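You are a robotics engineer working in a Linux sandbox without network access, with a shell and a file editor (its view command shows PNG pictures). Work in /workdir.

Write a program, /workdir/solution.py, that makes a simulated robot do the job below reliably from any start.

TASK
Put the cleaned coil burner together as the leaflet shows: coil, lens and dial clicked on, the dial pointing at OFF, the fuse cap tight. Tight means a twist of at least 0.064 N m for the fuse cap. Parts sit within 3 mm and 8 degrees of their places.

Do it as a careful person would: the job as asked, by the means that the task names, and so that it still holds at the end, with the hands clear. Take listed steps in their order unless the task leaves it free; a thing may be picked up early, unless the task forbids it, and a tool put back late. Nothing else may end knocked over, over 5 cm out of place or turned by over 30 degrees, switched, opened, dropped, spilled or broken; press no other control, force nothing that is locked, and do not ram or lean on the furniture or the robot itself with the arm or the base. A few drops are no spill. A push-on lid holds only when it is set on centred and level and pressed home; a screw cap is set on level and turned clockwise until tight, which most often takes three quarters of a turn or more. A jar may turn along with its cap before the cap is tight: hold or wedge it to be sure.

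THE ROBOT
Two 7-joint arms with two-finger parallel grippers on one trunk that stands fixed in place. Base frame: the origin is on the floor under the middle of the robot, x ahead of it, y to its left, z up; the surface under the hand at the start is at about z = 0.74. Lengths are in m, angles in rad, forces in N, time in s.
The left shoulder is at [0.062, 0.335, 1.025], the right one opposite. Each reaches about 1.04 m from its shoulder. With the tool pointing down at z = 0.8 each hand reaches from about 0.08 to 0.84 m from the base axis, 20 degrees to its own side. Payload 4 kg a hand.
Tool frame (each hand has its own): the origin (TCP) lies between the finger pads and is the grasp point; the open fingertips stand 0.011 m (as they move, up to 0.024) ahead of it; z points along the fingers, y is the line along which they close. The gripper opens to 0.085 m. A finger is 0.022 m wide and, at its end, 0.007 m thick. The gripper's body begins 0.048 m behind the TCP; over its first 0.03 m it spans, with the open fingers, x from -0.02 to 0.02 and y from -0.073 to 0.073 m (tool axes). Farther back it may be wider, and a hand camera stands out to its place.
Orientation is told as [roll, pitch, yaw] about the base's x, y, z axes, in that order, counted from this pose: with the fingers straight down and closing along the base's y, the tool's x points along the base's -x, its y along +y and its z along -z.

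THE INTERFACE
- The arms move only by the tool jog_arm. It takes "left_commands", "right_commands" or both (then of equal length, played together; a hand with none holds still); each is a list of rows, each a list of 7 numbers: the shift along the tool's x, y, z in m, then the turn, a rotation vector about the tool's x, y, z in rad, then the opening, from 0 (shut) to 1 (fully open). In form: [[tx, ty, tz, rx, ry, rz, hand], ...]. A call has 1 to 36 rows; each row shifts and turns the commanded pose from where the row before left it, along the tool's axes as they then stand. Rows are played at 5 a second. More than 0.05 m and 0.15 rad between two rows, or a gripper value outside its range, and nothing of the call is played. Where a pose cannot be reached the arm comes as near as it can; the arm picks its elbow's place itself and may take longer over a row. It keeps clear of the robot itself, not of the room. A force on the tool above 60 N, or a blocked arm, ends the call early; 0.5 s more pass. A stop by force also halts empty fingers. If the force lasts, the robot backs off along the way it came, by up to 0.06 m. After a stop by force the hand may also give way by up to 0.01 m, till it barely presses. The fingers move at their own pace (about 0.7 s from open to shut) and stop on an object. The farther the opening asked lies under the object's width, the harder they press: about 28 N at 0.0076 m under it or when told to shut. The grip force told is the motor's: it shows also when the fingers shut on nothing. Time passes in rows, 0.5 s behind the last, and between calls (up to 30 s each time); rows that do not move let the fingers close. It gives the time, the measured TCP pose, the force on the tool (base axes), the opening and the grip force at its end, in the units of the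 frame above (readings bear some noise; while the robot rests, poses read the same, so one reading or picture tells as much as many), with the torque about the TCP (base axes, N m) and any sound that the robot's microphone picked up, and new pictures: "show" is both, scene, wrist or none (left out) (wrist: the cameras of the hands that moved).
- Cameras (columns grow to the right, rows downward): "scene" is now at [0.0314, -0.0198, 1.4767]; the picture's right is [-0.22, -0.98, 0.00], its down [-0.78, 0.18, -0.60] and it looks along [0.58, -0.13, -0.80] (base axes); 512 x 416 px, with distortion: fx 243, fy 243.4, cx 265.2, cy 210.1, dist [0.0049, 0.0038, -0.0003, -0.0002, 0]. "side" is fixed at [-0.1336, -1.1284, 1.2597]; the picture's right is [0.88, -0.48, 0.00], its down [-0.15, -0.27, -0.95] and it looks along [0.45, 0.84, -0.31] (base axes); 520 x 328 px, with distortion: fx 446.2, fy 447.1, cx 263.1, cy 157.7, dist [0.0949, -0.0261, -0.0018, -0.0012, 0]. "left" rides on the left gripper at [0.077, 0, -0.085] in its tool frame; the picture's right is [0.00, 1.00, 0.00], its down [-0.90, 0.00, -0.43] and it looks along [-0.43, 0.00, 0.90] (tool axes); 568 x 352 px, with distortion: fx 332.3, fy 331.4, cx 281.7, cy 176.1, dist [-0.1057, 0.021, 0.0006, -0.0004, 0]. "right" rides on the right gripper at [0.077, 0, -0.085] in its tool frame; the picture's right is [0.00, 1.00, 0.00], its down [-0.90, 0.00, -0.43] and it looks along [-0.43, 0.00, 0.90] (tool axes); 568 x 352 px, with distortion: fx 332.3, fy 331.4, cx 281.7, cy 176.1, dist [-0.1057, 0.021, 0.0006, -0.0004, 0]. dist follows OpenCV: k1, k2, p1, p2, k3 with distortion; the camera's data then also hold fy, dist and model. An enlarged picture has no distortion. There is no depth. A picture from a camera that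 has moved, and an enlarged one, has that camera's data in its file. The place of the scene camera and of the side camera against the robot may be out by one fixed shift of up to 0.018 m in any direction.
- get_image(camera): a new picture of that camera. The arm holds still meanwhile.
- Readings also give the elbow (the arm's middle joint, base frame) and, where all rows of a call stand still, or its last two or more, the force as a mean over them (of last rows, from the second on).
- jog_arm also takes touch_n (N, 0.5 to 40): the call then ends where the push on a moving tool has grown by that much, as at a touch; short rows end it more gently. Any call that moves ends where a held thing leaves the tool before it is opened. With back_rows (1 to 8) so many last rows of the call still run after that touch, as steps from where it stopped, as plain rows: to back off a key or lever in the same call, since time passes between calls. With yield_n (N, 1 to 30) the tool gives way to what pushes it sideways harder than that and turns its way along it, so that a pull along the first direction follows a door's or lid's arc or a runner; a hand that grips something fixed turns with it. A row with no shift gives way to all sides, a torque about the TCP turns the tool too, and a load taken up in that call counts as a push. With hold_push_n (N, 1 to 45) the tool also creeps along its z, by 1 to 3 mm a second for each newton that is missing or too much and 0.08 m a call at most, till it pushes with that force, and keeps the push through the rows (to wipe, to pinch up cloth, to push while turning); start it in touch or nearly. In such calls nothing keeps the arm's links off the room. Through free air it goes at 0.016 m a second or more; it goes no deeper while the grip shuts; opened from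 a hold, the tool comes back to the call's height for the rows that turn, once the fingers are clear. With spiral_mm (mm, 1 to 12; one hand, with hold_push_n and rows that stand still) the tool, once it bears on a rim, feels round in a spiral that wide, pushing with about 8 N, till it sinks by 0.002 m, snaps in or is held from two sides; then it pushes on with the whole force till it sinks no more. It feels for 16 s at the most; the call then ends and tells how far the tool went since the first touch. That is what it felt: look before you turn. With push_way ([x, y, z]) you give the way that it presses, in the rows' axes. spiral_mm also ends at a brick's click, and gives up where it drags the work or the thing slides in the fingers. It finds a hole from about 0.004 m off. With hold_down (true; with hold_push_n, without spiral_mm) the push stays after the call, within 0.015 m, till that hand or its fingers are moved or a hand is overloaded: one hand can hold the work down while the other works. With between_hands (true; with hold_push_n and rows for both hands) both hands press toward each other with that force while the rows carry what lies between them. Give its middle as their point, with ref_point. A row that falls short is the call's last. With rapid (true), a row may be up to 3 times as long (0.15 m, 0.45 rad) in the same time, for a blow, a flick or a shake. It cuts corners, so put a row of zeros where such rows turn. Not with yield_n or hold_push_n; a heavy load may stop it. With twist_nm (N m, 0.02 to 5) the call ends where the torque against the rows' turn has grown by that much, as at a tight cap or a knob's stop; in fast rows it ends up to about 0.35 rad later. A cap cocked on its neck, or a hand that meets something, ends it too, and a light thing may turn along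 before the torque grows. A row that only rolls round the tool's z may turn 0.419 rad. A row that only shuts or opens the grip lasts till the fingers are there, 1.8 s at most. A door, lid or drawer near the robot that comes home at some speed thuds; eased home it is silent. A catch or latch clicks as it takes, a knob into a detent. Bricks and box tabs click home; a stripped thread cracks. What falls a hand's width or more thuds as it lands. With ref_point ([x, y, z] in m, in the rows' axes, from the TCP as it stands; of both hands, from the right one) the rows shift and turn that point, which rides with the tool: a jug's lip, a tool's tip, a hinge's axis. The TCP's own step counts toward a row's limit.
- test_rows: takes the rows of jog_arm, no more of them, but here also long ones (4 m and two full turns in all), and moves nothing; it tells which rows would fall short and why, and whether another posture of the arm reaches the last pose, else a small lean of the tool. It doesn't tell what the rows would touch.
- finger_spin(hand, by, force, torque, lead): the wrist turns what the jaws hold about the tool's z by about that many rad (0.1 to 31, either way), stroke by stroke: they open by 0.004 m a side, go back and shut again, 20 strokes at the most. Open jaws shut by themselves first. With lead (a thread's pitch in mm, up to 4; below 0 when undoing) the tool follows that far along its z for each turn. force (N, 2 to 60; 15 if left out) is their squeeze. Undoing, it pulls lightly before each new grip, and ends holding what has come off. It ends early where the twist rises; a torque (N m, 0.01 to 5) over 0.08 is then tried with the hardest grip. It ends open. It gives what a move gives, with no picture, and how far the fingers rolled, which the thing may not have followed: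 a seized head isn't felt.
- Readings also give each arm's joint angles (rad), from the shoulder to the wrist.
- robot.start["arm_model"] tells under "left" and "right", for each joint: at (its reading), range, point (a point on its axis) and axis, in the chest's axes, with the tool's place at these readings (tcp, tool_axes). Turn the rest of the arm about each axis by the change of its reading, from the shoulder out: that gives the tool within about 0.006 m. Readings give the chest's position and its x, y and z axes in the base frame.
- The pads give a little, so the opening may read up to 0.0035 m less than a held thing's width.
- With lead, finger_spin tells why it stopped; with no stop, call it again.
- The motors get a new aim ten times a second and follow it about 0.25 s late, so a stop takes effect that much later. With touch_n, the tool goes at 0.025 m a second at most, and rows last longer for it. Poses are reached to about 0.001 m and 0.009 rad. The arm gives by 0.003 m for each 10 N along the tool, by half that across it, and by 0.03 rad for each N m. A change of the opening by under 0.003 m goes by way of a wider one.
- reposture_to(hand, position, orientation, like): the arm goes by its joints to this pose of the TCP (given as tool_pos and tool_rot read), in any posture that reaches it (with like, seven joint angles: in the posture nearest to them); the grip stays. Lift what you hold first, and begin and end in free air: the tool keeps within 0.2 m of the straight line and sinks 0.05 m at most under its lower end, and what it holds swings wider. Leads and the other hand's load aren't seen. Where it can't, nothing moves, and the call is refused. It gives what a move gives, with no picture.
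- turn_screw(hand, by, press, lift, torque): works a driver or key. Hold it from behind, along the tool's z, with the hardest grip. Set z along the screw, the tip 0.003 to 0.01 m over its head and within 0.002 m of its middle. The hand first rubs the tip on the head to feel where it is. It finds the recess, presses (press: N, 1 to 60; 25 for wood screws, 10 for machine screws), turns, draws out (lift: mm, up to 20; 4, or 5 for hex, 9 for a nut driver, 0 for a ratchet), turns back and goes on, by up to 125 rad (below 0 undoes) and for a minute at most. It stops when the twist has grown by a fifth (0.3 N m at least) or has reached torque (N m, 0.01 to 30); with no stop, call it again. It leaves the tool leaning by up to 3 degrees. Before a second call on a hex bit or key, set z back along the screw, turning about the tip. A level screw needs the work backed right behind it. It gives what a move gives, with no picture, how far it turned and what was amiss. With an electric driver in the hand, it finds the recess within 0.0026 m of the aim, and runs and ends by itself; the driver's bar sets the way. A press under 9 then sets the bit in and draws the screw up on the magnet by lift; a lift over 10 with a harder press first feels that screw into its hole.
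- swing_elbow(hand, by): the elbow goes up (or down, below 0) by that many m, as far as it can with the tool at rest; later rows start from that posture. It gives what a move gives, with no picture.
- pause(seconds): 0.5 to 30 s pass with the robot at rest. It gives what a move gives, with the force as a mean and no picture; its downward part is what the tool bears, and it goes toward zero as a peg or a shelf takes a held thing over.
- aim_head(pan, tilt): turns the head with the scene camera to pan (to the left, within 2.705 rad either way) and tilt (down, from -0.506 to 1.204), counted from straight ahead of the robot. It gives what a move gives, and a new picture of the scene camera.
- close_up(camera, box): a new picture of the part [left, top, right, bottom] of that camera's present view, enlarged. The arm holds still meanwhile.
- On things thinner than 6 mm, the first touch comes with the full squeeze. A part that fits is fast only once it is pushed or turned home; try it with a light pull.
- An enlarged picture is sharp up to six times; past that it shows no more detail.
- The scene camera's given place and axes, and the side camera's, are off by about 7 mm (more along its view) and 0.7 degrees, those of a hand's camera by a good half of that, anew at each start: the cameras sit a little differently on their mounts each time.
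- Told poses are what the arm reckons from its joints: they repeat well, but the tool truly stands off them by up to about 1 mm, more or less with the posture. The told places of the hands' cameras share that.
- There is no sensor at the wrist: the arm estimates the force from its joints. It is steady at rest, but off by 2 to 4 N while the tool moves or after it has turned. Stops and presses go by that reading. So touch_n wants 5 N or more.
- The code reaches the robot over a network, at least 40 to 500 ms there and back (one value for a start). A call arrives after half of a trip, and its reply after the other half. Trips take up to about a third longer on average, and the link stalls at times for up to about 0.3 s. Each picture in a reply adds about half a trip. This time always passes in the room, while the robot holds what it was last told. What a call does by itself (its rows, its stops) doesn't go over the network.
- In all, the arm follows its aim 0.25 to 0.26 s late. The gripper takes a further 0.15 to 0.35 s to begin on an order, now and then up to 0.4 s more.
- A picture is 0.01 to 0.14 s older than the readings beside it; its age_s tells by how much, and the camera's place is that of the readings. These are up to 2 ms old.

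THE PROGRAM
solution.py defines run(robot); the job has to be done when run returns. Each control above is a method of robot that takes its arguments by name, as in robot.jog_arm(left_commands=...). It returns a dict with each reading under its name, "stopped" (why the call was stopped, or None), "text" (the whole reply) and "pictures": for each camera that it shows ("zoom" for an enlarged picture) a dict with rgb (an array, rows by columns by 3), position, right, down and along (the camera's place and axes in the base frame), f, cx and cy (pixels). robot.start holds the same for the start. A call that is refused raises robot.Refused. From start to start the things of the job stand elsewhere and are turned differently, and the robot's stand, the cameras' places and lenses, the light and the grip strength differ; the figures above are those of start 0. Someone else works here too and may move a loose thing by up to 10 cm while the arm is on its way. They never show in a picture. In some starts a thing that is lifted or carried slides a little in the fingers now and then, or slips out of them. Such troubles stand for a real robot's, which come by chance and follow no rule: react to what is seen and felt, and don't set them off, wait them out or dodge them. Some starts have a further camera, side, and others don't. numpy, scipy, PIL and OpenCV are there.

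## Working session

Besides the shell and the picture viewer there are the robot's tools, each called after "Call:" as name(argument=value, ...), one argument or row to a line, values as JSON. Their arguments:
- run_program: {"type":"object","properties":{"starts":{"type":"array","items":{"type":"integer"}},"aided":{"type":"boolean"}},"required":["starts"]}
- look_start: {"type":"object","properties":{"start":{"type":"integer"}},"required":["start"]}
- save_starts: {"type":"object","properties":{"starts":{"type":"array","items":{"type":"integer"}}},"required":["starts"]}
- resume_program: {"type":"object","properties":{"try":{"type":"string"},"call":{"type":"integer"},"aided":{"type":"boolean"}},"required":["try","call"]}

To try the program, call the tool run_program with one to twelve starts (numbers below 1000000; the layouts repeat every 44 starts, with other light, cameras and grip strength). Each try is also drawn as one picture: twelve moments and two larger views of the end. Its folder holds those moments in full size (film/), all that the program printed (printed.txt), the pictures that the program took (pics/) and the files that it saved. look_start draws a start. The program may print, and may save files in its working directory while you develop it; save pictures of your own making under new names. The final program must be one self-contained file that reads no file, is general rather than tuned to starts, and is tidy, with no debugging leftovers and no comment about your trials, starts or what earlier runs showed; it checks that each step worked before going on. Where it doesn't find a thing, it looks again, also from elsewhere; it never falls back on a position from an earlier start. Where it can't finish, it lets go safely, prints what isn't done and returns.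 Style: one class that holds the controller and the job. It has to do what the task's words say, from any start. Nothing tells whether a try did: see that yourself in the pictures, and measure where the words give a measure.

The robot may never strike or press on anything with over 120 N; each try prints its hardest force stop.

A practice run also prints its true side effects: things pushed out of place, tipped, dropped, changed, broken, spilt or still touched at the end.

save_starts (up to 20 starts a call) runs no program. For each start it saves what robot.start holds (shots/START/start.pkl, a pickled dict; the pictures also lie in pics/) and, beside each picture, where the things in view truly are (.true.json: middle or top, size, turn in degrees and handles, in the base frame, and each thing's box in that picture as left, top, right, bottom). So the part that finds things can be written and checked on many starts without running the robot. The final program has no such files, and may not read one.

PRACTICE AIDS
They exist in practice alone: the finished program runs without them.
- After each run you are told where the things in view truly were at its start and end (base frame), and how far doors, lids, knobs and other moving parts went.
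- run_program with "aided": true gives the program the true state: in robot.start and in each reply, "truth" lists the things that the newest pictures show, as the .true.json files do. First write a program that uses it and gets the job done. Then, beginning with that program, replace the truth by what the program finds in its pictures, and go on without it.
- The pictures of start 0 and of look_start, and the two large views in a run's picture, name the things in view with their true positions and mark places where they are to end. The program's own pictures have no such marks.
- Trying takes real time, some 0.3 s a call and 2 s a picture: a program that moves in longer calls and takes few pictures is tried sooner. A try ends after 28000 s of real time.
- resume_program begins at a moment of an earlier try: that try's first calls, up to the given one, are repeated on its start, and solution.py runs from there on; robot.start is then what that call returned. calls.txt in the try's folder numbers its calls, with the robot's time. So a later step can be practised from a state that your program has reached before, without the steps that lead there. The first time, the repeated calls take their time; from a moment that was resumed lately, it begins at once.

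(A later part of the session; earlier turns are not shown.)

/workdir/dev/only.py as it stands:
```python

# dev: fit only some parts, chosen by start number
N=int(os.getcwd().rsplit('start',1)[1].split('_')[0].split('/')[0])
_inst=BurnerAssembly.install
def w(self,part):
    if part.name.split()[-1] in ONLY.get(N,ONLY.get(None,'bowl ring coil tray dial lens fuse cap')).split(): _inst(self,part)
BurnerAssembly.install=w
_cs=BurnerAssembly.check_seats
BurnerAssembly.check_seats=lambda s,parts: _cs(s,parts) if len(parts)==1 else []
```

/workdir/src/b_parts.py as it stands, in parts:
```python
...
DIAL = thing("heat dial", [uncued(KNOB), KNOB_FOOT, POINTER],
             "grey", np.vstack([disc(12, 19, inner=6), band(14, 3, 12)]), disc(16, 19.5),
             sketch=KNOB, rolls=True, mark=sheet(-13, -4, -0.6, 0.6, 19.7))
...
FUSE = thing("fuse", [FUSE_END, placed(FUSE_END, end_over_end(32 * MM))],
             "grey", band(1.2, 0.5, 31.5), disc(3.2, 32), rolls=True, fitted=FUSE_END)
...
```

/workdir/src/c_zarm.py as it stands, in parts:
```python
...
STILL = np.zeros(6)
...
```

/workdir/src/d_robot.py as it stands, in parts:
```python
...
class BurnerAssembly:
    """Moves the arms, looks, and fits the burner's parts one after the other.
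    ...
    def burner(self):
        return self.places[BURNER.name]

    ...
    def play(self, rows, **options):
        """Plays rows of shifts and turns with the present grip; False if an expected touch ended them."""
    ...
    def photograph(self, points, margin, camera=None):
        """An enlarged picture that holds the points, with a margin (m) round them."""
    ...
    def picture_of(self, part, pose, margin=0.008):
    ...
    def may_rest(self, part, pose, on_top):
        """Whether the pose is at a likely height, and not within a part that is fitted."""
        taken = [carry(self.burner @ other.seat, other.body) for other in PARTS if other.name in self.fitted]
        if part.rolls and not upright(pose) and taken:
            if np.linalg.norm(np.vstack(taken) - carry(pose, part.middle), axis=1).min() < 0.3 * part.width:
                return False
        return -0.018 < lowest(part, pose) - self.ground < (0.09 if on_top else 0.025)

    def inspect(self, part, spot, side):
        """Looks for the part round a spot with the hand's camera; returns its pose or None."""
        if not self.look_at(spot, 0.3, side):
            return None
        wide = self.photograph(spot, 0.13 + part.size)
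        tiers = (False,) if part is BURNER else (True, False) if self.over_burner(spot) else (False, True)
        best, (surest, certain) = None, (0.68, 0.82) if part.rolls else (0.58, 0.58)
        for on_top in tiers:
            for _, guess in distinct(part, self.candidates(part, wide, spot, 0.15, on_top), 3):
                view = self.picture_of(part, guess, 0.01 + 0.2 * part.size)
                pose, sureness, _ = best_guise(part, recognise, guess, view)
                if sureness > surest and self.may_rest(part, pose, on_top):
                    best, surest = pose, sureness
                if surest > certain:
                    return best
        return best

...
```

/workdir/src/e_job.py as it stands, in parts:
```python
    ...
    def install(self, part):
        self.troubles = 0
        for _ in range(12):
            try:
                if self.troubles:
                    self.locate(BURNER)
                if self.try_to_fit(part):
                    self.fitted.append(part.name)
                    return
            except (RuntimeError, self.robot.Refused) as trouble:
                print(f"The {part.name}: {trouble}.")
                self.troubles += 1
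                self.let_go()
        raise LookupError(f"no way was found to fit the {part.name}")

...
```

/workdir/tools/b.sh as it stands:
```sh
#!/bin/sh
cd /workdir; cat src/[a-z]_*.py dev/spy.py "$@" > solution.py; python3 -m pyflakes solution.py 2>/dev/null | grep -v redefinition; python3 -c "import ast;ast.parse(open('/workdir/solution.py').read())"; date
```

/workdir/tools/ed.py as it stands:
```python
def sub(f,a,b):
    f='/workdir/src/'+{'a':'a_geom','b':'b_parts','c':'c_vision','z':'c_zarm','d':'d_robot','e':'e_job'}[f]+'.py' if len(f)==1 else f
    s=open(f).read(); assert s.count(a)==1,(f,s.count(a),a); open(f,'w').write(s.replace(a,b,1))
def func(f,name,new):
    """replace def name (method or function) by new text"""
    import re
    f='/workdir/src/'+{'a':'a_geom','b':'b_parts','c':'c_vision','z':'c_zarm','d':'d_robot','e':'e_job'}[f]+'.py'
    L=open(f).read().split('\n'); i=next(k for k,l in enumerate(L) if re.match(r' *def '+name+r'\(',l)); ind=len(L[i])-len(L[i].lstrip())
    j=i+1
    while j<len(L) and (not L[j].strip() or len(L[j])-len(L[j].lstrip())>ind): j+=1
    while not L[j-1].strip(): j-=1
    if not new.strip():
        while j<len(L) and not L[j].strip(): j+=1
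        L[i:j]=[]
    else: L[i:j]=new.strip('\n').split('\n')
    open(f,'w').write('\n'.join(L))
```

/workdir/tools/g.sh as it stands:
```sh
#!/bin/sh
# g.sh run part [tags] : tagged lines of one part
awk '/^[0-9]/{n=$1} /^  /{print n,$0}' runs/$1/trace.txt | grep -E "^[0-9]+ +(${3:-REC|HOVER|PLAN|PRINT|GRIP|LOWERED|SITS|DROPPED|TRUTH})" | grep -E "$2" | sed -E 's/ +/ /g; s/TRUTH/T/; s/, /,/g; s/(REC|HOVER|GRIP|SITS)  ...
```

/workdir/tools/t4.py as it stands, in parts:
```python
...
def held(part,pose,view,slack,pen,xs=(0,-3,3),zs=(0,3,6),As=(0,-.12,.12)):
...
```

```bash
cd /workdir && cat > /tmp/e7.py <<'E'
exec(open('/workdir/tools/ed.py').read())
sub('d','''        best, (surest, certain) = None, (0.68, 0.82) if part.rolls else (0.58, 0.58)
''','''        best, surest = None, 0.7 if part is FUSE else 0.58
''')
sub('d','''                if sureness > surest and self.may_rest(part, pose, on_top):
                    best, surest = pose, sureness
                if surest > certain:
                    return best
''','''                sureness -= 0.06 * sum(np.linalg.norm((tool - pose)[:2, 3]) < 0.03 for tool in self.failed_grips)
                if sureness > surest and self.may_rest(part, pose, on_top):
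                    best, surest = pose, sureness
                    if sureness > 0.82 or not part.rolls:
                        return best
''')
sub('e','''        self.troubles = 0
        for _ in range(12):''','''        self.troubles, self.failed_grips = 0, []
        for _ in range(14):''')
E
python3 /tmp/e7.py
cat > dev/twist.py <<'E'

_lo=BurnerAssembly.lower_on
def w(self):
    _lo(self)
    if self.held.part is DIAL and N==0:
        for a in (.05,-.05):
            self.play([np.r_[0,0,0,0,0,a]]*6+[STILL]*2,twist_nm=0.15); self.picture_of(DIAL,self.load)
        self.snapped=False
        self.play([np.r_[0,0,-.001,0,0,0]]*8+[STILL]*2,touch_n=20); self.picture_of(DIAL,self.load); self.photograph(self.burner[:3,3],.1,'scene')
        self.play([STILL]*3)
        self.play([np.r_[0,0,.001,0,0,0]]*8+[STILL]*2,touch_n=25); self.picture_of(DIAL,self.load)
BurnerAssembly.lower_on=w
E
cat > dev/cfg.py <<'E'
ONLY={0:'dial',7:'dial lens fuse cap',5:'dial lens fuse cap'}
DROP={7:{'dial':[(-.087,.025,.08,0)],'lens':[(-.09,.028,.08,0)],'fuse':[(-.093,-.03,.08,0)],'cap':[(-.09,-.032,.094,0)]},
      5:{'dial':[(-.08,.008,.08,0)],'lens':[(-.081,.050,.08,0)],'fuse':[(-.081,-.052,.08,0)],'cap':[(-.084,-.052,.094,0)]}}
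ALL='bowl ring coil tray dial lens fuse cap'
SLIP={8:'fuse',11:'dial',6:'fuse'}; SEED=0
E
tools/b.sh dev/cfg.py dev/only.py dev/drop.py dev/twist.py
```

```text
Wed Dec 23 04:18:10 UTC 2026
```

Call:
run_program(
  starts=[0,7,5,8,11,6,3,4],
  aided=true,
)

```text
start 0: the program ran to its end; ended at 140 s after 66 calls; force stops 0; side effects: none; picture: runs/016_start0/film.png
truly, at the start (base frame, m): drip bowl middle [0.347, 0.138, 0.759], turned 119.0 degrees; trim ring middle [0.521, 0.104, 0.755], turned -90.0 degrees; crumb tray middle [0.372, -0.36, 0.762], turned -6.0 degrees; heating coil middle [0.554, -0.272, 0.76], turned -54.0 degrees; heat dial middle [0.333, -0.096, 0.76], turned -35.0 degrees; lamp lens middle [0.347, 0.022, 0.757], turned -14.0 degrees; fuse cap middle [0.364, -0.192, 0.763], turned -70.0 degrees; sesame tin middle [0.556, -0.46, 0.759], turned -82.0 degrees; starch packet middle [0.471, -0.503, 0.758], turned -85.0 degrees; ginger tin middle [0.561, -0.54, 0.76], turned -102.0 degrees; mirin flask middle [0.391, -0.505, 0.756], turned -94.0 degrees; coil burner middle [0.502, -0.096, 0.784], turned -90.0 degrees; tamari flask middle [0.316, -0.505, 0.756], turned -87.0 degrees; bamboo board middle [0.451, -0.096, 0.752], turned -90.0 degrees; brown carton left top flap middle [0.496, -0.675, 0.748], turned to 0.0 degrees (shut 90.0, open 0.0); white cruet middle [0.666, 0.119, 0.778], turned -50.0 degrees
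truly, at the end (base frame, m): drip bowl middle [0.347, 0.138, 0.759], turned 119.0 degrees; trim ring middle [0.521, 0.104, 0.755], turned -90.0 degrees; crumb tray middle [0.372, -0.36, 0.762], turned -6.0 degrees; heating coil middle [0.554, -0.272, 0.76], turned -54.0 degrees; heat dial middle [0.425, -0.096, 0.812], turned -91.0 degrees; lamp lens middle [0.347, 0.022, 0.757], turned -14.0 degrees; fuse cap middle [0.364, -0.192, 0.763], turned -70.0 degrees; dinner tray middle [0.394, 0.384, 0.749], turned -90.0 degrees; mirin flask middle [0.391, -0.505, 0.756], turned -94.0 degrees; tamari flask middle [0.316, -0.505, 0.756], turned -87.0 degrees; starch packet middle [0.471, -0.503, 0.758], turned -85.0 degrees; sesame tin middle [0.556, -0.46, 0.759], turned -82.0 degrees; blue napkin middle [0.594, 0.354, 0.761], its own corners [[0.541, 0.468, 0.741], [0.585, 0.364, 0.741], [0.635, 0.258, 0.741], [0.639, 0.41, 0.742]], 21% lying open; ginger tin middle [0.561, -0.54, 0.76], turned -102.0 degrees; coil burner middle [0.502, -0.096, 0.784], turned -90.0 degrees; brown carton left bottom flap middle [0.336, -0.675, 0.748], turned to 0.0 degrees (shut 90.0, open 0.0)
truly, parts that move: brown carton left top flap turns from 90 (shut) to 0 (open) degrees: 0 at the start, 0 to 0 on the way, 0 at the end; brown carton left wall turns from 90 (shut) to 0 (open) degrees: 2 at the start, 2 to 2 on the way, 2 at the end; brown carton left bottom flap turns from 90 (shut) to 0 (open) degrees: 0 at the start, 0 to 0 on the way, 0 at the end
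Not fitted: drip bowl, trim ring, heating coil, crumb tray, lamp lens, fuse, fuse cap.

start 7: the program ran to its end; ended at 565 s after 264 calls; force stops 0; side effects: none; picture: runs/016_start7/film.png
truly, at the start (base frame, m): drip bowl middle [0.432, 0.266, 0.759], turned -18.0 degrees; trim ring middle [0.621, 0.254, 0.755], turned -90.0 degrees; fuse middle [0.431, -0.081, 0.766], turned -90.0 degrees; crumb tray middle [0.476, -0.214, 0.762], turned -22.0 degrees; heating coil middle [0.661, -0.173, 0.76], turned -117.0 degrees; heat dial middle [0.452, 0.057, 0.76], turned 37.0 degrees; lamp lens middle [0.424, 0.153, 0.757], turned 14.0 degrees; fuse cap middle [0.417, -0.004, 0.763], turned -15.0 degrees; tamari flask middle [0.416, -0.355, 0.756], turned -87.0 degrees; mirin flask middle [0.491, -0.355, 0.756], turned -94.0 degrees; coil burner middle [0.602, 0.054, 0.784], turned -90.0 degrees; dinner tray middle [0.494, 0.534, 0.749], turned -90.0 degrees; starch packet middle [0.571, -0.353, 0.758], turned -85.0 degrees; bamboo board middle [0.551, 0.054, 0.752], turned -90.0 degrees; sesame tin middle [0.656, -0.31, 0.759], turned -82.0 degrees; white cruet middle [0.766, 0.269, 0.778], turned -50.0 degrees
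truly, at the end (base frame, m): drip bowl middle [0.432, 0.266, 0.759], turned -18.0 degrees; trim ring middle [0.621, 0.254, 0.755], turned -90.0 degrees; fuse middle [0.524, 0.0, 0.816], turned -97.0 degrees; crumb tray middle [0.476, -0.214, 0.762], turned -22.0 degrees; heating coil middle [0.661, -0.173, 0.76], turned -117.0 degrees; heat dial middle [0.525, 0.054, 0.811], turned -90.0 degrees; lamp lens middle [0.525, 0.108, 0.808], turned 13.0 degrees; fuse cap middle [0.524, 0.0, 0.823], turned -6.0 degrees; tamari flask middle [0.416, -0.355, 0.756], turned -87.0 degrees; mirin flask middle [0.491, -0.355, 0.756], turned -94.0 degrees; brown carton left bottom flap middle [0.436, -0.525, 0.748], turned to 0.0 degrees (shut 90.0, open 0.0); dinner tray middle [0.494, 0.534, 0.749], turned -90.0 degrees; starch packet middle [0.571, -0.353, 0.758], turned -85.0 degrees; brown carton front bottom flap middle [0.432, -0.555, 0.742], turned to 0.0 degrees (shut 90.0, open 0.0); brown carton left wall middle [0.516, -0.525, 0.748], turned to 2.0 degrees (shut 90.0, open 0.0); brown carton middle [0.516, -0.555, 0.742], turned -90.0 degrees
truly, parts that move: brown carton left bottom flap turns from 90 (shut) to 0 (open) degrees: 0 at the start, 0 to 0 on the way, 0 at the end; brown carton front bottom flap turns from 90 (shut) to 0 (open) degrees: 0 at the start, 0 to 0 on the way, 0 at the end; brown carton left wall turns from 90 (shut) to 0 (open) degrees: 2 at the start, 2 to 2 on the way, 2 at the end
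The heat dial: dropped on purpose.
The lamp lens: dropped on purpose.
The fuse: dropped on purpose.
The fuse cap: dropped on purpose.
Not fitted: drip bowl, trim ring, heating coil, crumb tray.

start 5: the program ran to its end; ended at 1244 s after 580 calls; force stops 0; side effects: none; picture: runs/016_start5/film.png
truly, at the start (base frame, m): drip bowl middle [0.339, 0.155, 0.759], turned -92.0 degrees; trim ring middle [0.521, 0.104, 0.755], turned -90.0 degrees; fuse middle [0.331, -0.231, 0.766], turned -90.0 degrees; crumb tray middle [0.34, -0.362, 0.762], turned -70.0 degrees; heating coil middle [0.519, -0.338, 0.76], turned 71.0 degrees; heat dial middle [0.289, -0.124, 0.76], turned -93.0 degrees; lamp lens middle [0.294, -0.033, 0.757], turned -15.0 degrees; fuse cap middle [0.353, -0.198, 0.763], turned -117.0 degrees; coil burner middle [0.502, -0.096, 0.784], turned -90.0 degrees; bamboo board middle [0.451, -0.096, 0.752], turned -90.0 degrees; white cruet middle [0.666, 0.119, 0.778], turned -50.0 degrees; green teacup middle [0.674, 0.039, 0.773], turned -90.0 degrees; yellow shaker middle [0.661, 0.189, 0.766], turned -90.0 degrees; mirin flask middle [0.391, -0.505, 0.756], turned -94.0 degrees; starch packet middle [0.471, -0.503, 0.758], turned -85.0 degrees; sesame tin middle [0.556, -0.46, 0.759], turned -82.0 degrees
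truly, at the end (base frame, m): drip bowl middle [0.338, 0.155, 0.759], turned -92.0 degrees; trim ring middle [0.521, 0.104, 0.755], turned -90.0 degrees; crumb tray middle [0.34, -0.362, 0.762], turned -70.0 degrees; heating coil middle [0.519, -0.338, 0.76], turned 71.0 degrees; heat dial middle [0.424, -0.096, 0.811], turned -91.0 degrees; lamp lens middle [0.424, -0.042, 0.808], turned 28.0 degrees; fuse cap middle [0.423, -0.15, 0.823], turned -65.0 degrees; dinner tray middle [0.394, 0.384, 0.749], turned -90.0 degrees; mirin flask middle [0.391, -0.505, 0.756], turned -94.0 degrees; tamari flask middle [0.316, -0.505, 0.756], turned -87.0 degrees; starch packet middle [0.471, -0.503, 0.758], turned -85.0 degrees; sesame tin middle [0.556, -0.46, 0.759], turned -82.0 degrees; blue napkin middle [0.594, 0.354, 0.761], its own corners [[0.541, 0.468, 0.741], [0.585, 0.364, 0.741], [0.635, 0.258, 0.741], [0.639, 0.41, 0.742]], 21% lying open; ginger tin middle [0.561, -0.54, 0.76], turned -102.0 degrees; coil burner middle [0.501, -0.096, 0.784], turned -90.0 degrees; brown carton left bottom flap middle [0.336, -0.675, 0.748], turned to 0.0 degrees (shut 90.0, open 0.0)
truly, parts that move: brown carton left bottom flap turns from 90 (shut) to 0 (open) degrees: 0 at the start, 0 to 0 on the way, 0 at the end
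The heat dial: dropped on purpose.
The lamp lens: dropped on purpose.
The fuse: dropped on purpose.
The fuse: the fingers did not close on its grip.
The fuse: the fingers did not close on its grip.
The fuse: the hand met something on its way down.
The fuse cap: dropped on purpose.
Not fitted: drip bowl, trim ring, heating coil, crumb tray.

start 8: the program ran to its end; ended at 611 s after 315 calls; force stops 0; side effects: none; picture: runs/016_start8/film.png
truly, at the start (base frame, m): drip bowl middle [0.302, 0.281, 0.759], turned 71.0 degrees; trim ring middle [0.487, 0.252, 0.755], turned -82.0 degrees; fuse middle [0.281, -0.081, 0.766], turned -90.0 degrees; crumb tray middle [0.252, -0.183, 0.762], turned 121.0 degrees; heating coil middle [0.479, -0.11, 0.76], turned -167.0 degrees; heat dial middle [0.283, 0.054, 0.76], turned -35.0 degrees; lamp lens middle [0.205, 0.198, 0.747], turned 155.0 degrees; fuse cap middle [0.21, 0.02, 0.753], turned 32.0 degrees; coil burner middle [0.452, 0.054, 0.784], turned -90.0 degrees; white cruet middle [0.616, 0.269, 0.778], turned -50.0 degrees; bamboo board middle [0.401, 0.054, 0.752], turned -90.0 degrees; yellow shaker middle [0.611, 0.339, 0.766], turned -90.0 degrees; green teacup middle [0.624, 0.189, 0.773], turned -90.0 degrees; blue napkin middle [0.544, 0.504, 0.761], its own corners [[0.491, 0.618, 0.741], [0.535, 0.514, 0.741], [0.585, 0.408, 0.741], [0.589, 0.56, 0.742]], 21% lying open; dinner tray middle [0.344, 0.534, 0.749], turned -90.0 degrees; sesame tin middle [0.506, -0.31, 0.759], turned -82.0 degrees
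truly, at the end (base frame, m): drip bowl middle [0.476, 0.053, 0.787], turned 48.0 degrees; trim ring middle [0.476, 0.054, 0.805], turned -104.0 degrees; crumb tray middle [0.475, 0.021, 0.773], turned -90.0 degrees; heating coil middle [0.474, 0.053, 0.808], turned -90.0 degrees; heat dial middle [0.375, 0.054, 0.811], turned -90.0 degrees; lamp lens middle [0.375, 0.108, 0.808], turned 156.0 degrees; fuse cap middle [0.375, 0.0, 0.823], turned 10.0 degrees; mirin flask middle [0.341, -0.355, 0.756], turned -94.0 degrees; starch packet middle [0.421, -0.353, 0.758], turned -85.0 degrees; tamari flask middle [0.266, -0.355, 0.756], turned -87.0 degrees; ginger tin middle [0.511, -0.39, 0.76], turned -102.0 degrees; sesame tin middle [0.506, -0.31, 0.759], turned -82.0 degrees; dinner tray middle [0.344, 0.534, 0.749], turned -90.0 degrees; brown carton left wall middle [0.366, -0.525, 0.748], turned to 2.0 degrees (shut 90.0, open 0.0); brown carton left bottom flap middle [0.286, -0.525, 0.748], turned to 0.0 degrees (shut 90.0, open 0.0); brown carton left top flap middle [0.446, -0.525, 0.748], turned to 0.0 degrees (shut 90.0, open 0.0)
truly, parts that move: brown carton left wall turns from 90 (shut) to 0 (open) degrees: 2 at the start, 2 to 2 on the way, 2 at the end; brown carton left bottom flap turns from 90 (shut) to 0 (open) degrees: 0 at the start, 0 to 0 on the way, 0 at the end; brown carton left top flap turns from 90 (shut) to 0 (open) degrees: 0 at the start, 0 to 0 on the way, 0 at the end
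The fuse: slipped on purpose.
The burner is assembled.

start 11: the program ran to its end; ended at 583 s after 326 calls; force stops 0; side effects: none; picture: runs/016_start11/film.png
truly, at the start (base frame, m): drip bowl middle [0.361, 0.201, 0.759], turned 20.0 degrees; trim ring middle [0.574, 0.175, 0.755], turned -107.0 degrees; fuse middle [0.381, -0.181, 0.766], turned -90.0 degrees; crumb tray middle [0.456, -0.278, 0.762], turned -90.0 degrees; heating coil middle [0.616, -0.225, 0.76], turned -69.0 degrees; heat dial middle [0.314, -0.061, 0.75], turned 21.0 degrees; lamp lens middle [0.316, -0.015, 0.747], turned 79.0 degrees; fuse cap middle [0.315, -0.165, 0.753], turned 71.0 degrees; white cruet middle [0.716, 0.169, 0.778], turned -50.0 degrees; coil burner middle [0.552, -0.046, 0.784], turned -90.0 degrees; yellow shaker middle [0.711, 0.239, 0.766], turned -90.0 degrees; green teacup middle [0.724, 0.089, 0.773], turned -90.0 degrees; bamboo board middle [0.501, -0.046, 0.752], turned -90.0 degrees; mirin flask middle [0.441, -0.455, 0.756], turned -94.0 degrees; starch packet middle [0.521, -0.453, 0.758], turned -85.0 degrees; sesame tin middle [0.606, -0.41, 0.759], turned -82.0 degrees
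truly, at the end (base frame, m): drip bowl middle [0.577, -0.046, 0.787], turned -4.0 degrees; trim ring middle [0.576, -0.045, 0.805], turned -129.0 degrees; fuse middle [0.475, -0.1, 0.816], turned -90.0 degrees; crumb tray middle [0.576, -0.079, 0.773], turned -90.0 degrees; heating coil middle [0.574, -0.047, 0.808], turned -90.0 degrees; heat dial middle [0.475, -0.046, 0.811], turned -88.0 degrees; lamp lens middle [0.475, 0.008, 0.808], turned 56.0 degrees; fuse cap middle [0.475, -0.1, 0.823], turned 75.0 degrees; tamari flask middle [0.366, -0.455, 0.756], turned -87.0 degrees; mirin flask middle [0.441, -0.455, 0.756], turned -94.0 degrees; dinner tray middle [0.444, 0.434, 0.749], turned -90.0 degrees; starch packet middle [0.521, -0.453, 0.758], turned -85.0 degrees; sesame tin middle [0.606, -0.41, 0.759], turned -82.0 degrees; brown carton left bottom flap middle [0.386, -0.625, 0.748], turned to 0.0 degrees (shut 90.0, open 0.0); ginger tin middle [0.611, -0.49, 0.76], turned -102.0 degrees; brown carton left wall middle [0.466, -0.625, 0.748], turned to 2.0 degrees (shut 90.0, open 0.0)
truly, parts that move: brown carton left bottom flap turns from 90 (shut) to 0 (open) degrees: 0 at the start, 0 to 0 on the way, 0 at the end; brown carton left wall turns from 90 (shut) to 0 (open) degrees: 2 at the start, 2 to 2 on the way, 2 at the end; brown carton left top flap turns from 90 (shut) to 0 (open) degrees: 0 at the start, 0 to 0 on the way, 0 at the end
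The drip bowl: stopped in row 7 (left hand): the held thing left the tool; the commanded pose is now the measured one.
The crumb tray: stopped in row 13 (right hand): the held thing left the tool; the commanded pose is now the measured one.
The heat dial: slipped on purpose.
The burner is assembled.

start 6: the program ran to its end; ended at 561 s after 327 calls; force stops 0; side effects: none; picture: runs/016_start6/film.png
truly, at the start (base frame, m): drip bowl middle [0.283, 0.233, 0.759], turned -141.0 degrees; trim ring middle [0.459, 0.189, 0.755], turned -80.0 degrees; fuse middle [0.281, -0.131, 0.766], turned -90.0 degrees; crumb tray middle [0.328, -0.257, 0.762], turned 43.0 degrees; heating coil middle [0.492, -0.229, 0.76], turned -140.0 degrees; heat dial middle [0.248, 0.018, 0.76], turned 125.0 degrees; lamp lens middle [0.332, 0.111, 0.757], turned 40.0 degrees; fuse cap middle [0.287, -0.05, 0.763], turned 135.0 degrees; sesame tin middle [0.506, -0.36, 0.759], turned -82.0 degrees; white cruet middle [0.616, 0.219, 0.778], turned -50.0 degrees; yellow shaker middle [0.611, 0.289, 0.766], turned -90.0 degrees; starch packet middle [0.421, -0.403, 0.758], turned -85.0 degrees; ginger tin middle [0.511, -0.44, 0.76], turned -102.0 degrees; green teacup middle [0.624, 0.139, 0.773], turned -90.0 degrees; mirin flask middle [0.341, -0.405, 0.756], turned -94.0 degrees; blue napkin middle [0.544, 0.454, 0.761], its own corners [[0.491, 0.568, 0.741], [0.535, 0.464, 0.741], [0.585, 0.358, 0.741], [0.589, 0.51, 0.742]], 21% lying open
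truly, at the end (base frame, m): drip bowl middle [0.476, 0.003, 0.787], turned -164.0 degrees; trim ring middle [0.476, 0.003, 0.805], turned -103.0 degrees; fuse middle [0.375, -0.051, 0.816], turned -102.0 degrees; crumb tray middle [0.475, -0.029, 0.773], turned -90.0 degrees; heating coil middle [0.474, 0.003, 0.808], turned -90.0 degrees; heat dial middle [0.375, 0.004, 0.811], turned -90.0 degrees; lamp lens middle [0.375, 0.058, 0.808], turned 41.0 degrees; fuse cap middle [0.375, -0.05, 0.823], turned 119.0 degrees; mirin flask middle [0.341, -0.405, 0.756], turned -94.0 degrees; starch packet middle [0.421, -0.403, 0.758], turned -85.0 degrees; tamari flask middle [0.266, -0.405, 0.756], turned -87.0 degrees; dinner tray middle [0.344, 0.484, 0.749], turned -90.0 degrees; sesame tin middle [0.506, -0.36, 0.759], turned -82.0 degrees; ginger tin middle [0.511, -0.44, 0.76], turned -102.0 degrees; blue napkin middle [0.544, 0.454, 0.761], its own corners [[0.491, 0.568, 0.741], [0.535, 0.464, 0.741], [0.585, 0.358, 0.741], [0.589, 0.51, 0.742]], 21% lying open; brown carton left wall middle [0.366, -0.575, 0.748], turned to 2.0 degrees (shut 90.0, open 0.0)
truly, parts that move: brown carton left wall turns from 90 (shut) to 0 (open) degrees: 2 at the start, 2 to 2 on the way, 2 at the end
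The fuse: slipped on purpose.
The burner is assembled.

start 3: the program ran to its end; ended at 584 s after 300 calls; force stops 0; side effects: none; picture: runs/016_start3/film.png
truly, at the start (base frame, m): drip bowl middle [0.37, 0.296, 0.759], turned -177.0 degrees; trim ring middle [0.537, 0.276, 0.755], turned 94.0 degrees; fuse middle [0.331, -0.081, 0.766], turned -90.0 degrees; crumb tray middle [0.354, -0.2, 0.762], turned 35.0 degrees; heating coil middle [0.54, -0.128, 0.76], turned 5.0 degrees; heat dial middle [0.29, 0.04, 0.76], turned 80.0 degrees; lamp lens middle [0.3, 0.162, 0.757], turned 37.0 degrees; fuse cap middle [0.34, 0.021, 0.763], turned 82.0 degrees; coil burner middle [0.502, 0.054, 0.784], turned -90.0 degrees; bamboo board middle [0.451, 0.054, 0.752], turned -90.0 degrees; sesame tin middle [0.556, -0.31, 0.759], turned -82.0 degrees; yellow shaker middle [0.661, 0.339, 0.766], turned -90.0 degrees; white cruet middle [0.666, 0.269, 0.778], turned -50.0 degrees; starch packet middle [0.471, -0.353, 0.758], turned -85.0 degrees; dinner tray middle [0.394, 0.534, 0.749], turned -90.0 degrees; mirin flask middle [0.391, -0.355, 0.756], turned -94.0 degrees
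truly, at the end (base frame, m): drip bowl middle [0.526, 0.053, 0.787], turned 161.0 degrees; trim ring middle [0.525, 0.054, 0.805], turned 70.0 degrees; fuse middle [0.425, 0.001, 0.816], turned -89.0 degrees; crumb tray middle [0.526, 0.021, 0.773], turned -90.0 degrees; heating coil middle [0.524, 0.053, 0.808], turned -90.0 degrees; heat dial middle [0.425, 0.054, 0.811], turned -89.0 degrees; lamp lens middle [0.425, 0.108, 0.808], turned 39.0 degrees; fuse cap middle [0.425, 0.0, 0.823], turned 63.0 degrees; mirin flask middle [0.391, -0.355, 0.756], turned -94.0 degrees; tamari flask middle [0.316, -0.355, 0.756], turned -87.0 degrees; starch packet middle [0.471, -0.353, 0.758], turned -85.0 degrees; dinner tray middle [0.394, 0.534, 0.749], turned -90.0 degrees; brown carton left bottom flap middle [0.336, -0.525, 0.748], turned to 0.0 degrees (shut 90.0, open 0.0); brown carton left wall middle [0.416, -0.525, 0.748], turned to 2.0 degrees (shut 90.0, open 0.0); ginger tin middle [0.561, -0.39, 0.76], turned -102.0 degrees; brown carton front bottom flap middle [0.332, -0.555, 0.742], turned to 0.0 degrees (shut 90.0, open 0.0)
truly, parts that move: brown carton left bottom flap turns from 90 (shut) to 0 (open) degrees: 0 at the start, 0 to 0 on the way, 0 at the end; brown carton left wall turns from 90 (shut) to 0 (open) degrees: 2 at the start, 2 to 2 on the way, 2 at the end; brown carton front bottom flap turns from 90 (shut) to 0 (open) degrees: 0 at the start, 0 to 0 on the way, 0 at the end; brown carton left top flap turns from 90 (shut) to 0 (open) degrees: 0 at the start, 0 to 0 on the way, 0 at the end
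The burner is assembled.

start 4: the program ran to its end; ended at 647 s after 296 calls; force stops 0; side effects: none; picture: runs/016_start4/film.png
truly, at the start (base frame, m): drip bowl middle [0.309, 0.304, 0.759], turned 113.0 degrees; trim ring middle [0.493, 0.274, 0.755], turned -91.0 degrees; fuse middle [0.281, -0.081, 0.766], turned -90.0 degrees; crumb tray middle [0.315, -0.221, 0.762], turned -164.0 degrees; heating coil middle [0.475, -0.194, 0.76], turned -73.0 degrees; heat dial middle [0.261, 0.048, 0.76], turned 21.0 degrees; lamp lens middle [0.411, 0.159, 0.757], turned 56.0 degrees; fuse cap middle [0.336, -0.055, 0.763], turned 106.0 degrees; coil burner middle [0.452, 0.054, 0.784], turned -90.0 degrees; yellow shaker middle [0.611, 0.339, 0.766], turned -90.0 degrees; white cruet middle [0.616, 0.269, 0.778], turned -50.0 degrees; green teacup middle [0.624, 0.189, 0.773], turned -90.0 degrees; blue napkin middle [0.544, 0.504, 0.761], its own corners [[0.491, 0.618, 0.741], [0.535, 0.514, 0.741], [0.585, 0.408, 0.741], [0.589, 0.56, 0.742]], 21% lying open; bamboo board middle [0.401, 0.054, 0.752], turned -90.0 degrees; dinner tray middle [0.344, 0.534, 0.749], turned -90.0 degrees; sesame tin middle [0.506, -0.31, 0.759], turned -82.0 degrees
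truly, at the end (base frame, m): drip bowl middle [0.476, 0.053, 0.787], turned 90.0 degrees; trim ring middle [0.475, 0.054, 0.805], turned -113.0 degrees; fuse middle [0.375, 0.001, 0.816], turned -90.0 degrees; crumb tray middle [0.475, 0.02, 0.773], turned -90.0 degrees; heating coil middle [0.474, 0.053, 0.808], turned -90.0 degrees; heat dial middle [0.375, 0.054, 0.811], turned -90.0 degrees; lamp lens middle [0.375, 0.108, 0.808], turned 52.0 degrees; fuse cap middle [0.375, 0.0, 0.823], turned 90.0 degrees; mirin flask middle [0.341, -0.355, 0.756], turned -94.0 degrees; starch packet middle [0.421, -0.353, 0.758], turned -85.0 degrees; tamari flask middle [0.266, -0.355, 0.756], turned -87.0 degrees; ginger tin middle [0.511, -0.39, 0.76], turned -102.0 degrees; sesame tin middle [0.506, -0.31, 0.759], turned -82.0 degrees; dinner tray middle [0.344, 0.534, 0.749], turned -90.0 degrees; brown carton left wall middle [0.366, -0.525, 0.748], turned to 2.0 degrees (shut 90.0, open 0.0); brown carton left bottom flap middle [0.286, -0.525, 0.748], turned to 0.0 degrees (shut 90.0, open 0.0)
truly, parts that move: brown carton left wall turns from 90 (shut) to 0 (open) degrees: 2 at the start, 2 to 2 on the way, 2 at the end; brown carton left bottom flap turns from 90 (shut) to 0 (open) degrees: 0 at the start, 0 to 0 on the way, 0 at the end; brown carton left top flap turns from 90 (shut) to 0 (open) degrees: 0 at the start, 0 to 0 on the way, 0 at the end; brown carton front bottom flap turns from 90 (shut) to 0 (open) degrees: 0 at the start, 0 to 0 on the way, 0 at the end
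The burner is assembled.
```

```bash
cd /workdir; n=$(grep -n LOWERED runs/016_start0/trace.txt | cut -d: -f1); sed -n "$((n-3)),$((n+22))p" runs/016_start0/trace.txt | sed 's/ q \[[^]]*\]//; s/, /,/g' | grep -v close_up | cut -c1-260; for s in 8 11 6 3 4; do tools/g.sh 016_start$s '.' 'PUSH' | sed -n '1p;$p'; done; grep -h FINAL runs/016_*/trace.txt
```

```text
46 align<lower_on<try_to_fit<inst t106.7 r [424.2,-96.3,846.8] [-0.004,0.012,-1.979] F [1.1,-0.4,0.8] o 0.0315 27.7  
      TRUTH heat dial [0.425,-0.096,0.811] -91.0 0 [0.801,0.821]
47 advance<lower_on<try_to_fit<in t110.3 r [424.6,-96.1,829.3] [-0.003,0.014,-1.977] F [0.0,-0.4,9.0] o 0.0315 27.5 {'touch_n': 11} ['heard: snap']
  LOWERED heat dial [-76.7 -0.2 51.0 h0.0 t0.1] snap True
48 try_to_fit<install t111.6 r [424.6,-95.9,829.0] [0.0,0.007,-1.99] F [0.1,1.5,-0.6] o 0.0315 27.5 {'twist_nm': 0.15} ['stopped in row 2 (right hand): the torque grew by the amount asked; the commanded pose is now the measured one']
50 try_to_fit<install t114.0 r [424.7,-95.9,829.1] [-0.003,0.011,-1.855] F [-1.7,0.0,2.6] o 0.0308 27.1 {'twist_nm': 0.15} ['stopped in row 4 (right hand): the torque grew by the amount asked; the commanded pose is now the measured one']
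      TRUTH heat dial [0.425,-0.096,0.818] -92.0 0 [0.808,0.829]
52 try_to_fit<install t117.6 r [424.5,-96.4,837.0] [-0.003,0.011,-1.875] F [0.2,-1.7,-1.1] o 0.0308 27.5 {'touch_n': 20} ['heard: pop']
55 try_to_fit<install t120.8 r [424.4,-96.4,836.9] [-0.003,0.011,-1.875] F [1.6,-1.9,-1.1] o 0.0308 28.1  
      TRUTH heat dial [0.425,-0.096,0.812] -92.0 0 [0.801,0.822]
56 try_to_fit<install t123.7 r [424.6,-96.2,830.0] [-0.003,0.011,-1.875] F [-2.2,1.8,3.6] o 0.0308 28.6 {'touch_n': 25} 
58 set_jaw<release<try_to_fit<ins t126.2 r [424.7,-96.1,828.8] [-0.004,0.01,-1.866] F [-2.6,2.5,-0.1] o 0.0391 0.0  
59 release<try_to_fit<install t128.0 r [424.5,-96.4,900.7] [-0.002,0.012,-1.868] F [-1.9,1.3,-2.3] o 0.0391 0.0  
60 look_at<check_seats<try_to_fit t131.6 r [488.4,-107.3,952.2] [-0.002,-0.001,-1.232] F [-3.9,0.0,-0.9] o 0.0851 0.0  
  BURN 61 0.79 err(-0.7 0.6 0.3 t0 h-0)
  SITS 62 heat dial True 0.99 [0.5 -0.0 2.3 h-1.2 t0.2] seat err(-0.7 0.8 -1.0 t0 h1)
63 use t134.3 r [488.4,-107.3,952.2] [-0.002,-0.001,-1.232] F [-3.7,0.6,-2.1] o 0.0851 0.2  
64 can_pass<use test_rows  every row is in reach
65 use t137.7 r [360.3,-380.6,1080.2] [0.002,0.003,-1.201] F [-1.4,1.9,2.3] o 0.0851 0.1  
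151 PUSH 15 ok True slid [ 0. 0.03 -0. ] 0.82 [23.4 -193.3 12.8 h-0.3 t0.3] err(-0.2 -0.2 0.2 t0 h-0)
163 PUSH 31 ok True slid [ 0.02 -0.01 0. ] 0.79 [23.8 -90.2 11.7 h-0.3 t0.1] err(0.5 -0.1 -0.1 t0 h-0)
178 PUSH 15 ok True slid [ 0.02 -0. -0. ] 0.67 [24.7 -193.1 13.6 h0.0 t0.1] err(-0.1 -0.5 -0.3 t0 h-0)
190 PUSH 32 ok True slid [ 0. -0.01 -0. ] 0.71 [24.5 -91.2 13.2 h0.0 t0.1] err(-0.1 -0.6 -0.6 t0 h-0)
149 PUSH 15 ok True slid [-0.03 -0.03 0. ] 0.73 [23.9 -193.3 13.1 h-0.0 t0.1] err(1.0 0.2 0.3 t0 h-0)
161 PUSH 31 ok True slid [-0.03 -0. -0. ] 0.75 [23.4 -89.7 13.7 h-0.0 t0.0] err(0.6 0.9 0.8 t0 h-0)
164 PUSH 15 ok True slid [ 0.3 1.21 -0. ] 0.58 [23.3 -193.3 13.9 h-0.4 t0.1] err(-1.1 -0.3 -0.4 t0 h0)
176 PUSH 32 ok True slid [ 0.25 -0.11 0. ] 0.63 [24.1 -89.7 13.4 h-0.4 t0.2] err(-1.0 -0.6 -0.0 t0 h0)
163 PUSH 15 ok True slid [ 0.04 -0.01 -0. ] 0.58 [24.6 -192.4 14.9 h0.2 t0.2] err(-0.1 -1.3 -0.7 t0 h-0)
175 PUSH 32 ok True slid [0.05 0.01 0. ] 0.60 [23.4 -90.1 14.8 h0.1 t0.2] err(0.1 -1.0 -0.7 t0 h-0)
  FINAL bowl(179.0 -234.0 28.5 t0) ring(5.0 -200.0 50.5 t0) coil(-30.3 173.8 47.8 t0 h-36) tray(154.0 231.0 11.2 t0 h-84) dial(0.0 0.0 -1.4 t0 h1) lens(78.0 -64.0 50.3 t0) fuse(94.0 81.0 50.0 t0) cap(61.1 42.0 59.5 t0) elbow 0.43
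  FINAL bowl(-1.0 0.0 0.5 t0) ring(0.0 -1.0 0.5 t0) coil(-0.3 -1.2 -0.2 t0 h0) tray(0.0 -0.0 0.2 t0 h0) dial(0.0 0.0 -0.4 t0 h-2) lens(0.0 0.0 -0.8 t0) fuse(0.0 0.0 0.0 t0) cap(0.1 0.0 -0.5 t0) elbow 0.38
  FINAL bowl(0.0 1.0 0.5 t0) ring(1.0 0.0 0.5 t0) coil(-0.3 -1.2 -0.2 t0 h0) tray(0.0 0.0 0.2 t0 h0) dial(0.0 0.0 -0.4 t0 h-1) lens(0.0 0.0 -0.8 t0) fuse(0.0 -1.0 0.0 t0) cap(0.1 0.0 -0.5 t0) elbow 0.28
  FINAL bowl(0.0 1.0 0.5 t0) ring(1.0 0.0 0.5 t0) coil(-0.3 -1.2 -0.2 t0 h0) tray(1.0 1.0 0.2 t0 h0) dial(0.0 0.0 -0.4 t0 h0) lens(0.0 0.0 -0.8 t0) fuse(0.0 -1.0 0.0 t0) cap(0.1 0.0 -0.5 t0) elbow 0.33
  FINAL bowl(187.0 -251.0 28.5 t0) ring(4.0 -200.0 50.5 t0) coil(3.7 239.8 47.8 t0 h-161) tray(185.0 233.0 11.2 t0 h-20) dial(0.0 0.0 -0.4 t0 h1) lens(0.0 0.0 -0.8 t0) fuse(1.0 0.0 0.0 t0) cap(1.1 0.0 -0.5 t0) elbow 0.43
  FINAL bowl(0.0 1.0 0.5 t0) ring(0.0 1.0 0.5 t0) coil(-0.3 -1.2 -0.2 t0 h0) tray(1.0 0.0 0.2 t0 h0) dial(0.0 0.0 -0.4 t0 h0) lens(0.0 -0.0 -0.8 t0) fuse(0.0 1.0 0.0 t0) cap(0.1 0.0 -0.5 t0) elbow 0.36
  FINAL bowl(194.0 -212.0 28.5 t0) ring(5.0 -200.0 50.5 t0) coil(-37.3 224.8 47.8 t0 h27) tray(150.0 235.0 11.2 t0 h-68) dial(0.0 0.0 -0.4 t0 h0) lens(0.0 0.0 -0.8 t0) fuse(1.0 0.0 0.0 t0) cap(1.1 0.0 -0.5 t0) elbow 0.29
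  FINAL bowl(0.0 1.0 0.5 t0) ring(0.0 0.0 0.5 t0) coil(-0.3 -1.2 -0.2 t0 h0) tray(1.0 0.0 0.2 t0 h0) dial(0.0 0.0 -0.4 t0 h0) lens(0.0 0.0 -0.8 t0) fuse(0.0 -1.0 0.0 t0) cap(0.1 0.0 -0.5 t0) elbow 0.32
```

```bash
cd /workdir && tools/g.sh 016_start5 'dial|lens|fuse' 'REC|HOVER|PLAN|PRINT|DROPPED|SITS' | head -90
```

```text
31 REC dial [288.9 -124.6 749.9 h-2.6 t0.0] 0.95 err(-0.1 -0.6 -0.3 t0 h0)
32 PLAN dial right cost 0.01 seat True yaw -1.22 tilt 0.00 yaw -1.18 tilt 0.00
36 HOVER dial t0 0.87 err(0.0 -0.8 -0.3 t0 h0)
42 DROPPED dial
42 PRINT The dial: dropped on purpose.
50 REC dial [524.1 -90.7 832.8 h2.6 t180.0] 0.72 err(84.1 -31.7 7.0 t90 h-104)
51 REC dial [438.0 -49.7 823.4 h17.2 t90.0] 0.98 err(0.9 -0.0 7.4 t90 h-90)
52 PLAN dial right cost 1.19 seat False yaw 1.87 tilt 0.48 yaw 2.66 tilt 1.09
56 HOVER dial t90 0.20 err(-3.1 9.4 1.9 t90 h-92)
57 REC dial [442.6 -69.2 816.4 h17.1 t90.0] 0.88 err(-0.2 -0.9 0.4 t90 h-90)
58 PLAN dial right cost 1.81 seat False yaw -1.27 tilt 0.25 yaw 2.65 tilt 1.09
62 HOVER dial t90 0.95 err(-0.8 0.7 1.1 t90 h-89)
91 REC dial [509.9 114.5 749.9 h-44.0 t0.0] 0.95 err(-0.1 0.5 -0.3 t0 h-0)
92 PLAN dial left cost 0.13 seat True yaw 2.77 tilt 0.00 yaw -2.75 tilt 0.00
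96 HOVER dial t0 0.87 err(-0.1 0.9 -0.3 t0 h0)
111 SITS dial True 0.96 [0.1 0.0 0.7 h-0.9 t0.2] seat err(0.5 0.2 -0.1 t0 h0)
114 REC lens [294.2 -32.5 750.2 h-1.1 t0.0] 1.00 err(0.2 0.5 0.5 t0)
119 PLAN lens right cost 0.31 seat True yaw -0.02 tilt 0.00 yaw -0.39 tilt 0.00
123 HOVER lens t0 1.00 err(0.1 -0.5 0.5 t0)
129 DROPPED lens
129 PRINT The lens: dropped on purpose.
137 REC lens [403.5 -62.8 814.5 h-2.6 t180.0] 0.95 err(-0.5 -0.8 0.2 t180)
138 PLAN lens right cost 1.87 seat False yaw 0.00 tilt 0.48 yaw 2.75 tilt 1.09
143 HOVER lens t180 1.00 err(-0.5 -0.2 0.8 t180)
167 REC lens [505.0 117.8 758.1 h68.1 t90.0] 0.98 err(-0.3 0.1 -0.9 t90)
172 PLAN lens right cost 1.48 seat False yaw 2.76 tilt 0.25 yaw 2.76 tilt 1.09
176 HOVER lens t90 1.00 err(-0.6 0.0 -0.9 t90)
199 REC lens [507.8 116.2 749.6 h1.3 t0.0] 1.00 err(-0.2 0.2 -0.1 t0)
200 PLAN lens left cost 0.00 seat True yaw 2.77 tilt 0.00 yaw 2.35 tilt 0.00
204 HOVER lens t0 1.00 err(-0.2 0.5 -0.1 t0)
220 SITS lens True 1.00 [-0.1 -0.1 0.7 h0.1 t0.2] seat err(0.6 0.1 -0.4 t0)
227 REC fuse [330.5 -231.5 750.4 h-0.6 t0.0] 0.87S err(-0.5 -0.5 0.4 t0)
228 PLAN fuse right cost 0.01 seat True yaw -1.58 tilt 0.00 yaw -1.57 tilt 0.00
233 HOVER fuse t0 0.89S err(-0.2 -0.3 0.4 t0)
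239 DROPPED fuse
239 PRINT The fuse: dropped on purpose.
248 REC fuse [428.0 -69.2 804.3 h4.2 t22.5] 0.46 err(4.9 94.1 16.1 t90)
249 REC fuse [426.2 -152.6 816.6 h-1.5 t17.2] 0.44S err(3.0 18.3 28.9 t90)
250 REC fuse [527.0 -104.3 794.2 h3.0 t2.1] 0.46 err(99.6 63.3 7.2 t90)
251 REC fuse [526.3 -294.7 749.8 h-0.1 t0.0] 0.48S err(99.3 -126.7 -37.2 t90)
252 REC fuse [393.0 -182.8 746.8 h-2.9 t25.6] 0.01S err(-29.1 -9.9 -41.7 t90)
253 REC fuse [398.3 -93.8 749.8 h0.0 t0.0] 0.00S err(-28.7 74.2 -37.2 t90)
256 REC fuse [414.4 -163.2 793.4 h1.1 t5.4] 0.48S err(-13.9 5.6 6.3 t90)
257 REC fuse [405.3 -91.1 809.9 h-0.2 t0.0] 0.61 err(-21.7 76.9 22.9 t90)
258 REC fuse [435.7 -43.2 804.5 h-1.0 t30.9] 0.46S err(0.5 124.7 15.3 t90)
259 REC fuse [429.2 -167.7 752.9 h45.0 t90.0] 0.00S err(13.5 -11.1 -50.1 t90)
260 REC fuse [535.6 -295.2 753.0 h4.2 t33.7] 0.47 err(104.1 -119.6 -36.6 t90)
261 REC fuse [404.4 -184.1 749.8 h-0.1 t0.0] 0.05S err(-22.6 -16.1 -37.2 t90)
274 REC fuse [653.9 196.8 744.4 h0.1 t14.3] 0.30S err(229.2 361.6 -43.1 t90)
275 REC fuse [585.3 95.2 743.0 h-94.5 t90.0] 0.43 err(174.2 262.0 -60.0 t90)
276 REC fuse [684.4 110.7 743.0 h0.4 t4.6] 0.35S err(256.2 278.1 -44.0 t90)
283 REC fuse [394.1 -104.0 754.3 h-3.2 t25.7] 0.04S err(-27.8 68.8 -34.3 t90)
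284 REC fuse [518.1 -311.5 749.8 h-0.5 t0.0] 0.44S err(91.1 -143.5 -37.2 t90)
285 REC fuse [534.7 -292.3 749.8 h0.8 t0.0] 0.53 err(107.7 -124.3 -37.2 t90)
286 REC fuse [433.4 -115.6 799.7 h-0.6 t0.0] 0.46 err(6.4 52.4 12.7 t90)
287 REC fuse [576.2 -141.8 791.5 h-0.4 t0.0] 0.45S err(149.2 26.2 4.5 t90)
288 REC fuse [424.8 -150.7 817.8 h0.5 t17.6] 0.60S err(-1.4 22.1 30.1 t90)
291 REC fuse [522.3 -325.6 761.3 h-2.0 t28.6] 0.68 err(96.3 -150.0 -27.7 t90)
292 REC fuse [500.1 -366.6 749.8 h-0.1 t0.0] 0.44S err(73.1 -198.6 -37.2 t90)
293 REC fuse [518.2 -361.6 753.0 h-19.2 t90.0] 0.43 err(96.4 -178.5 -50.0 t90)
296 REC fuse [448.3 -193.1 752.4 h0.1 t13.0] 0.24S err(21.1 -21.5 -35.0 t90)
297 REC fuse [413.4 -172.5 749.8 h0.0 t0.0] 0.00S err(-13.6 -4.5 -37.2 t90)
298 REC fuse [199.3 -41.1 742.8 h67.4 t90.0] 0.50 err(-212.9 120.8 -60.2 t90)
299 REC fuse [427.6 -76.3 794.0 h-0.6 t21.7] 0.62 err(-2.9 96.5 5.9 t90)
300 REC fuse [419.3 -153.2 809.8 h-3.2 t26.6] 0.44S err(-3.3 20.4 21.1 t90)
301 REC fuse [428.3 -78.1 787.8 h-2.8 t20.5] 0.61 err(-1.8 94.5 -0.2 t90)
304 REC fuse [424.0 -70.4 796.1 h8.4 t90.0] 0.44 err(-0.7 81.8 -6.9 t90)
305 REC fuse [417.2 -81.3 793.9 h25.9 t90.0] 0.54 err(-2.8 72.3 -9.1 t90)
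306 REC fuse [432.3 -53.0 799.6 h5.1 t32.8] 0.30S err(11.4 108.9 10.0 t90)
307 REC fuse [390.6 -183.7 749.8 h0.0 t0.0] 0.00S err(-36.4 -15.7 -37.2 t90)
308 REC fuse [364.6 -131.7 749.8 h-3.1 t0.0] 0.19S err(-62.4 36.3 -37.2 t90)
309 REC fuse [368.2 -98.9 752.8 h-67.5 t90.0] 0.00S err(-44.0 75.2 -50.2 t90)
312 REC fuse [322.9 -229.0 742.5 h1.6 t22.1] 0.60S err(-98.4 -63.0 -45.7 t90)
313 REC fuse [318.6 -381.3 763.7 h2.5 t46.8] 0.51 err(-99.5 -220.8 -28.4 t90)
314 REC fuse [345.5 -299.4 750.9 h-0.8 t19.9] 0.37S err(-77.9 -127.2 -37.1 t90)
317 REC fuse [519.0 -305.4 750.9 h-2.7 t27.2] 0.62 err(99.2 -135.8 -37.9 t90)
318 REC fuse [513.3 -374.8 749.8 h-0.4 t0.0] 0.52S err(86.3 -206.8 -37.2 t90)
319 REC fuse [499.5 -355.8 753.0 h-19.4 t90.0] 0.47 err(77.8 -172.7 -50.0 t90)
320 REC fuse [411.6 -168.2 804.0 h88.0 t90.0] 0.97 err(0.6 -0.8 1.0 t90)
321 PLAN fuse right cost 2.92 seat False yaw 1.54 tilt 0.25 yaw 1.14 tilt 0.25
325 HOVER fuse t90 0.88S err(-0.5 -1.4 0.9 t90)
328 PRINT The fuse: the fingers did not close on its grip.
336 REC fuse [405.4 -93.7 799.0 h2.6 t4.2] 0.56 err(-13.5 74.5 11.9 t90)
337 REC fuse [420.7 -120.5 799.4 h-0.5 t11.0] 0.32S err(3.5 49.0 12.1 t90)
338 REC fuse [427.0 -74.9 798.6 h3.6 t5.0] 0.68 err(6.6 92.1 11.5 t90)
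339 REC fuse [524.3 -313.8 752.5 h-0.1 t16.7] 0.47S err(100.9 -145.8 -35.2 t90)
340 REC fuse [402.8 -168.0 749.7 h-0.1 t0.0] 0.01S err(-16.2 -1.0 -37.3 t90)
341 REC fuse [531.4 -281.4 751.3 h-0.3 t12.3] 0.39S err(109.2 -113.2 -36.1 t90)
344 REC fuse [433.1 -149.6 825.1 h-0.7 t0.0] 0.54S err(14.1 17.4 38.1 t90)
345 REC fuse [431.2 -78.7 799.8 h-0.1 t14.0] 0.37S err(15.6 86.5 12.3 t90)
```

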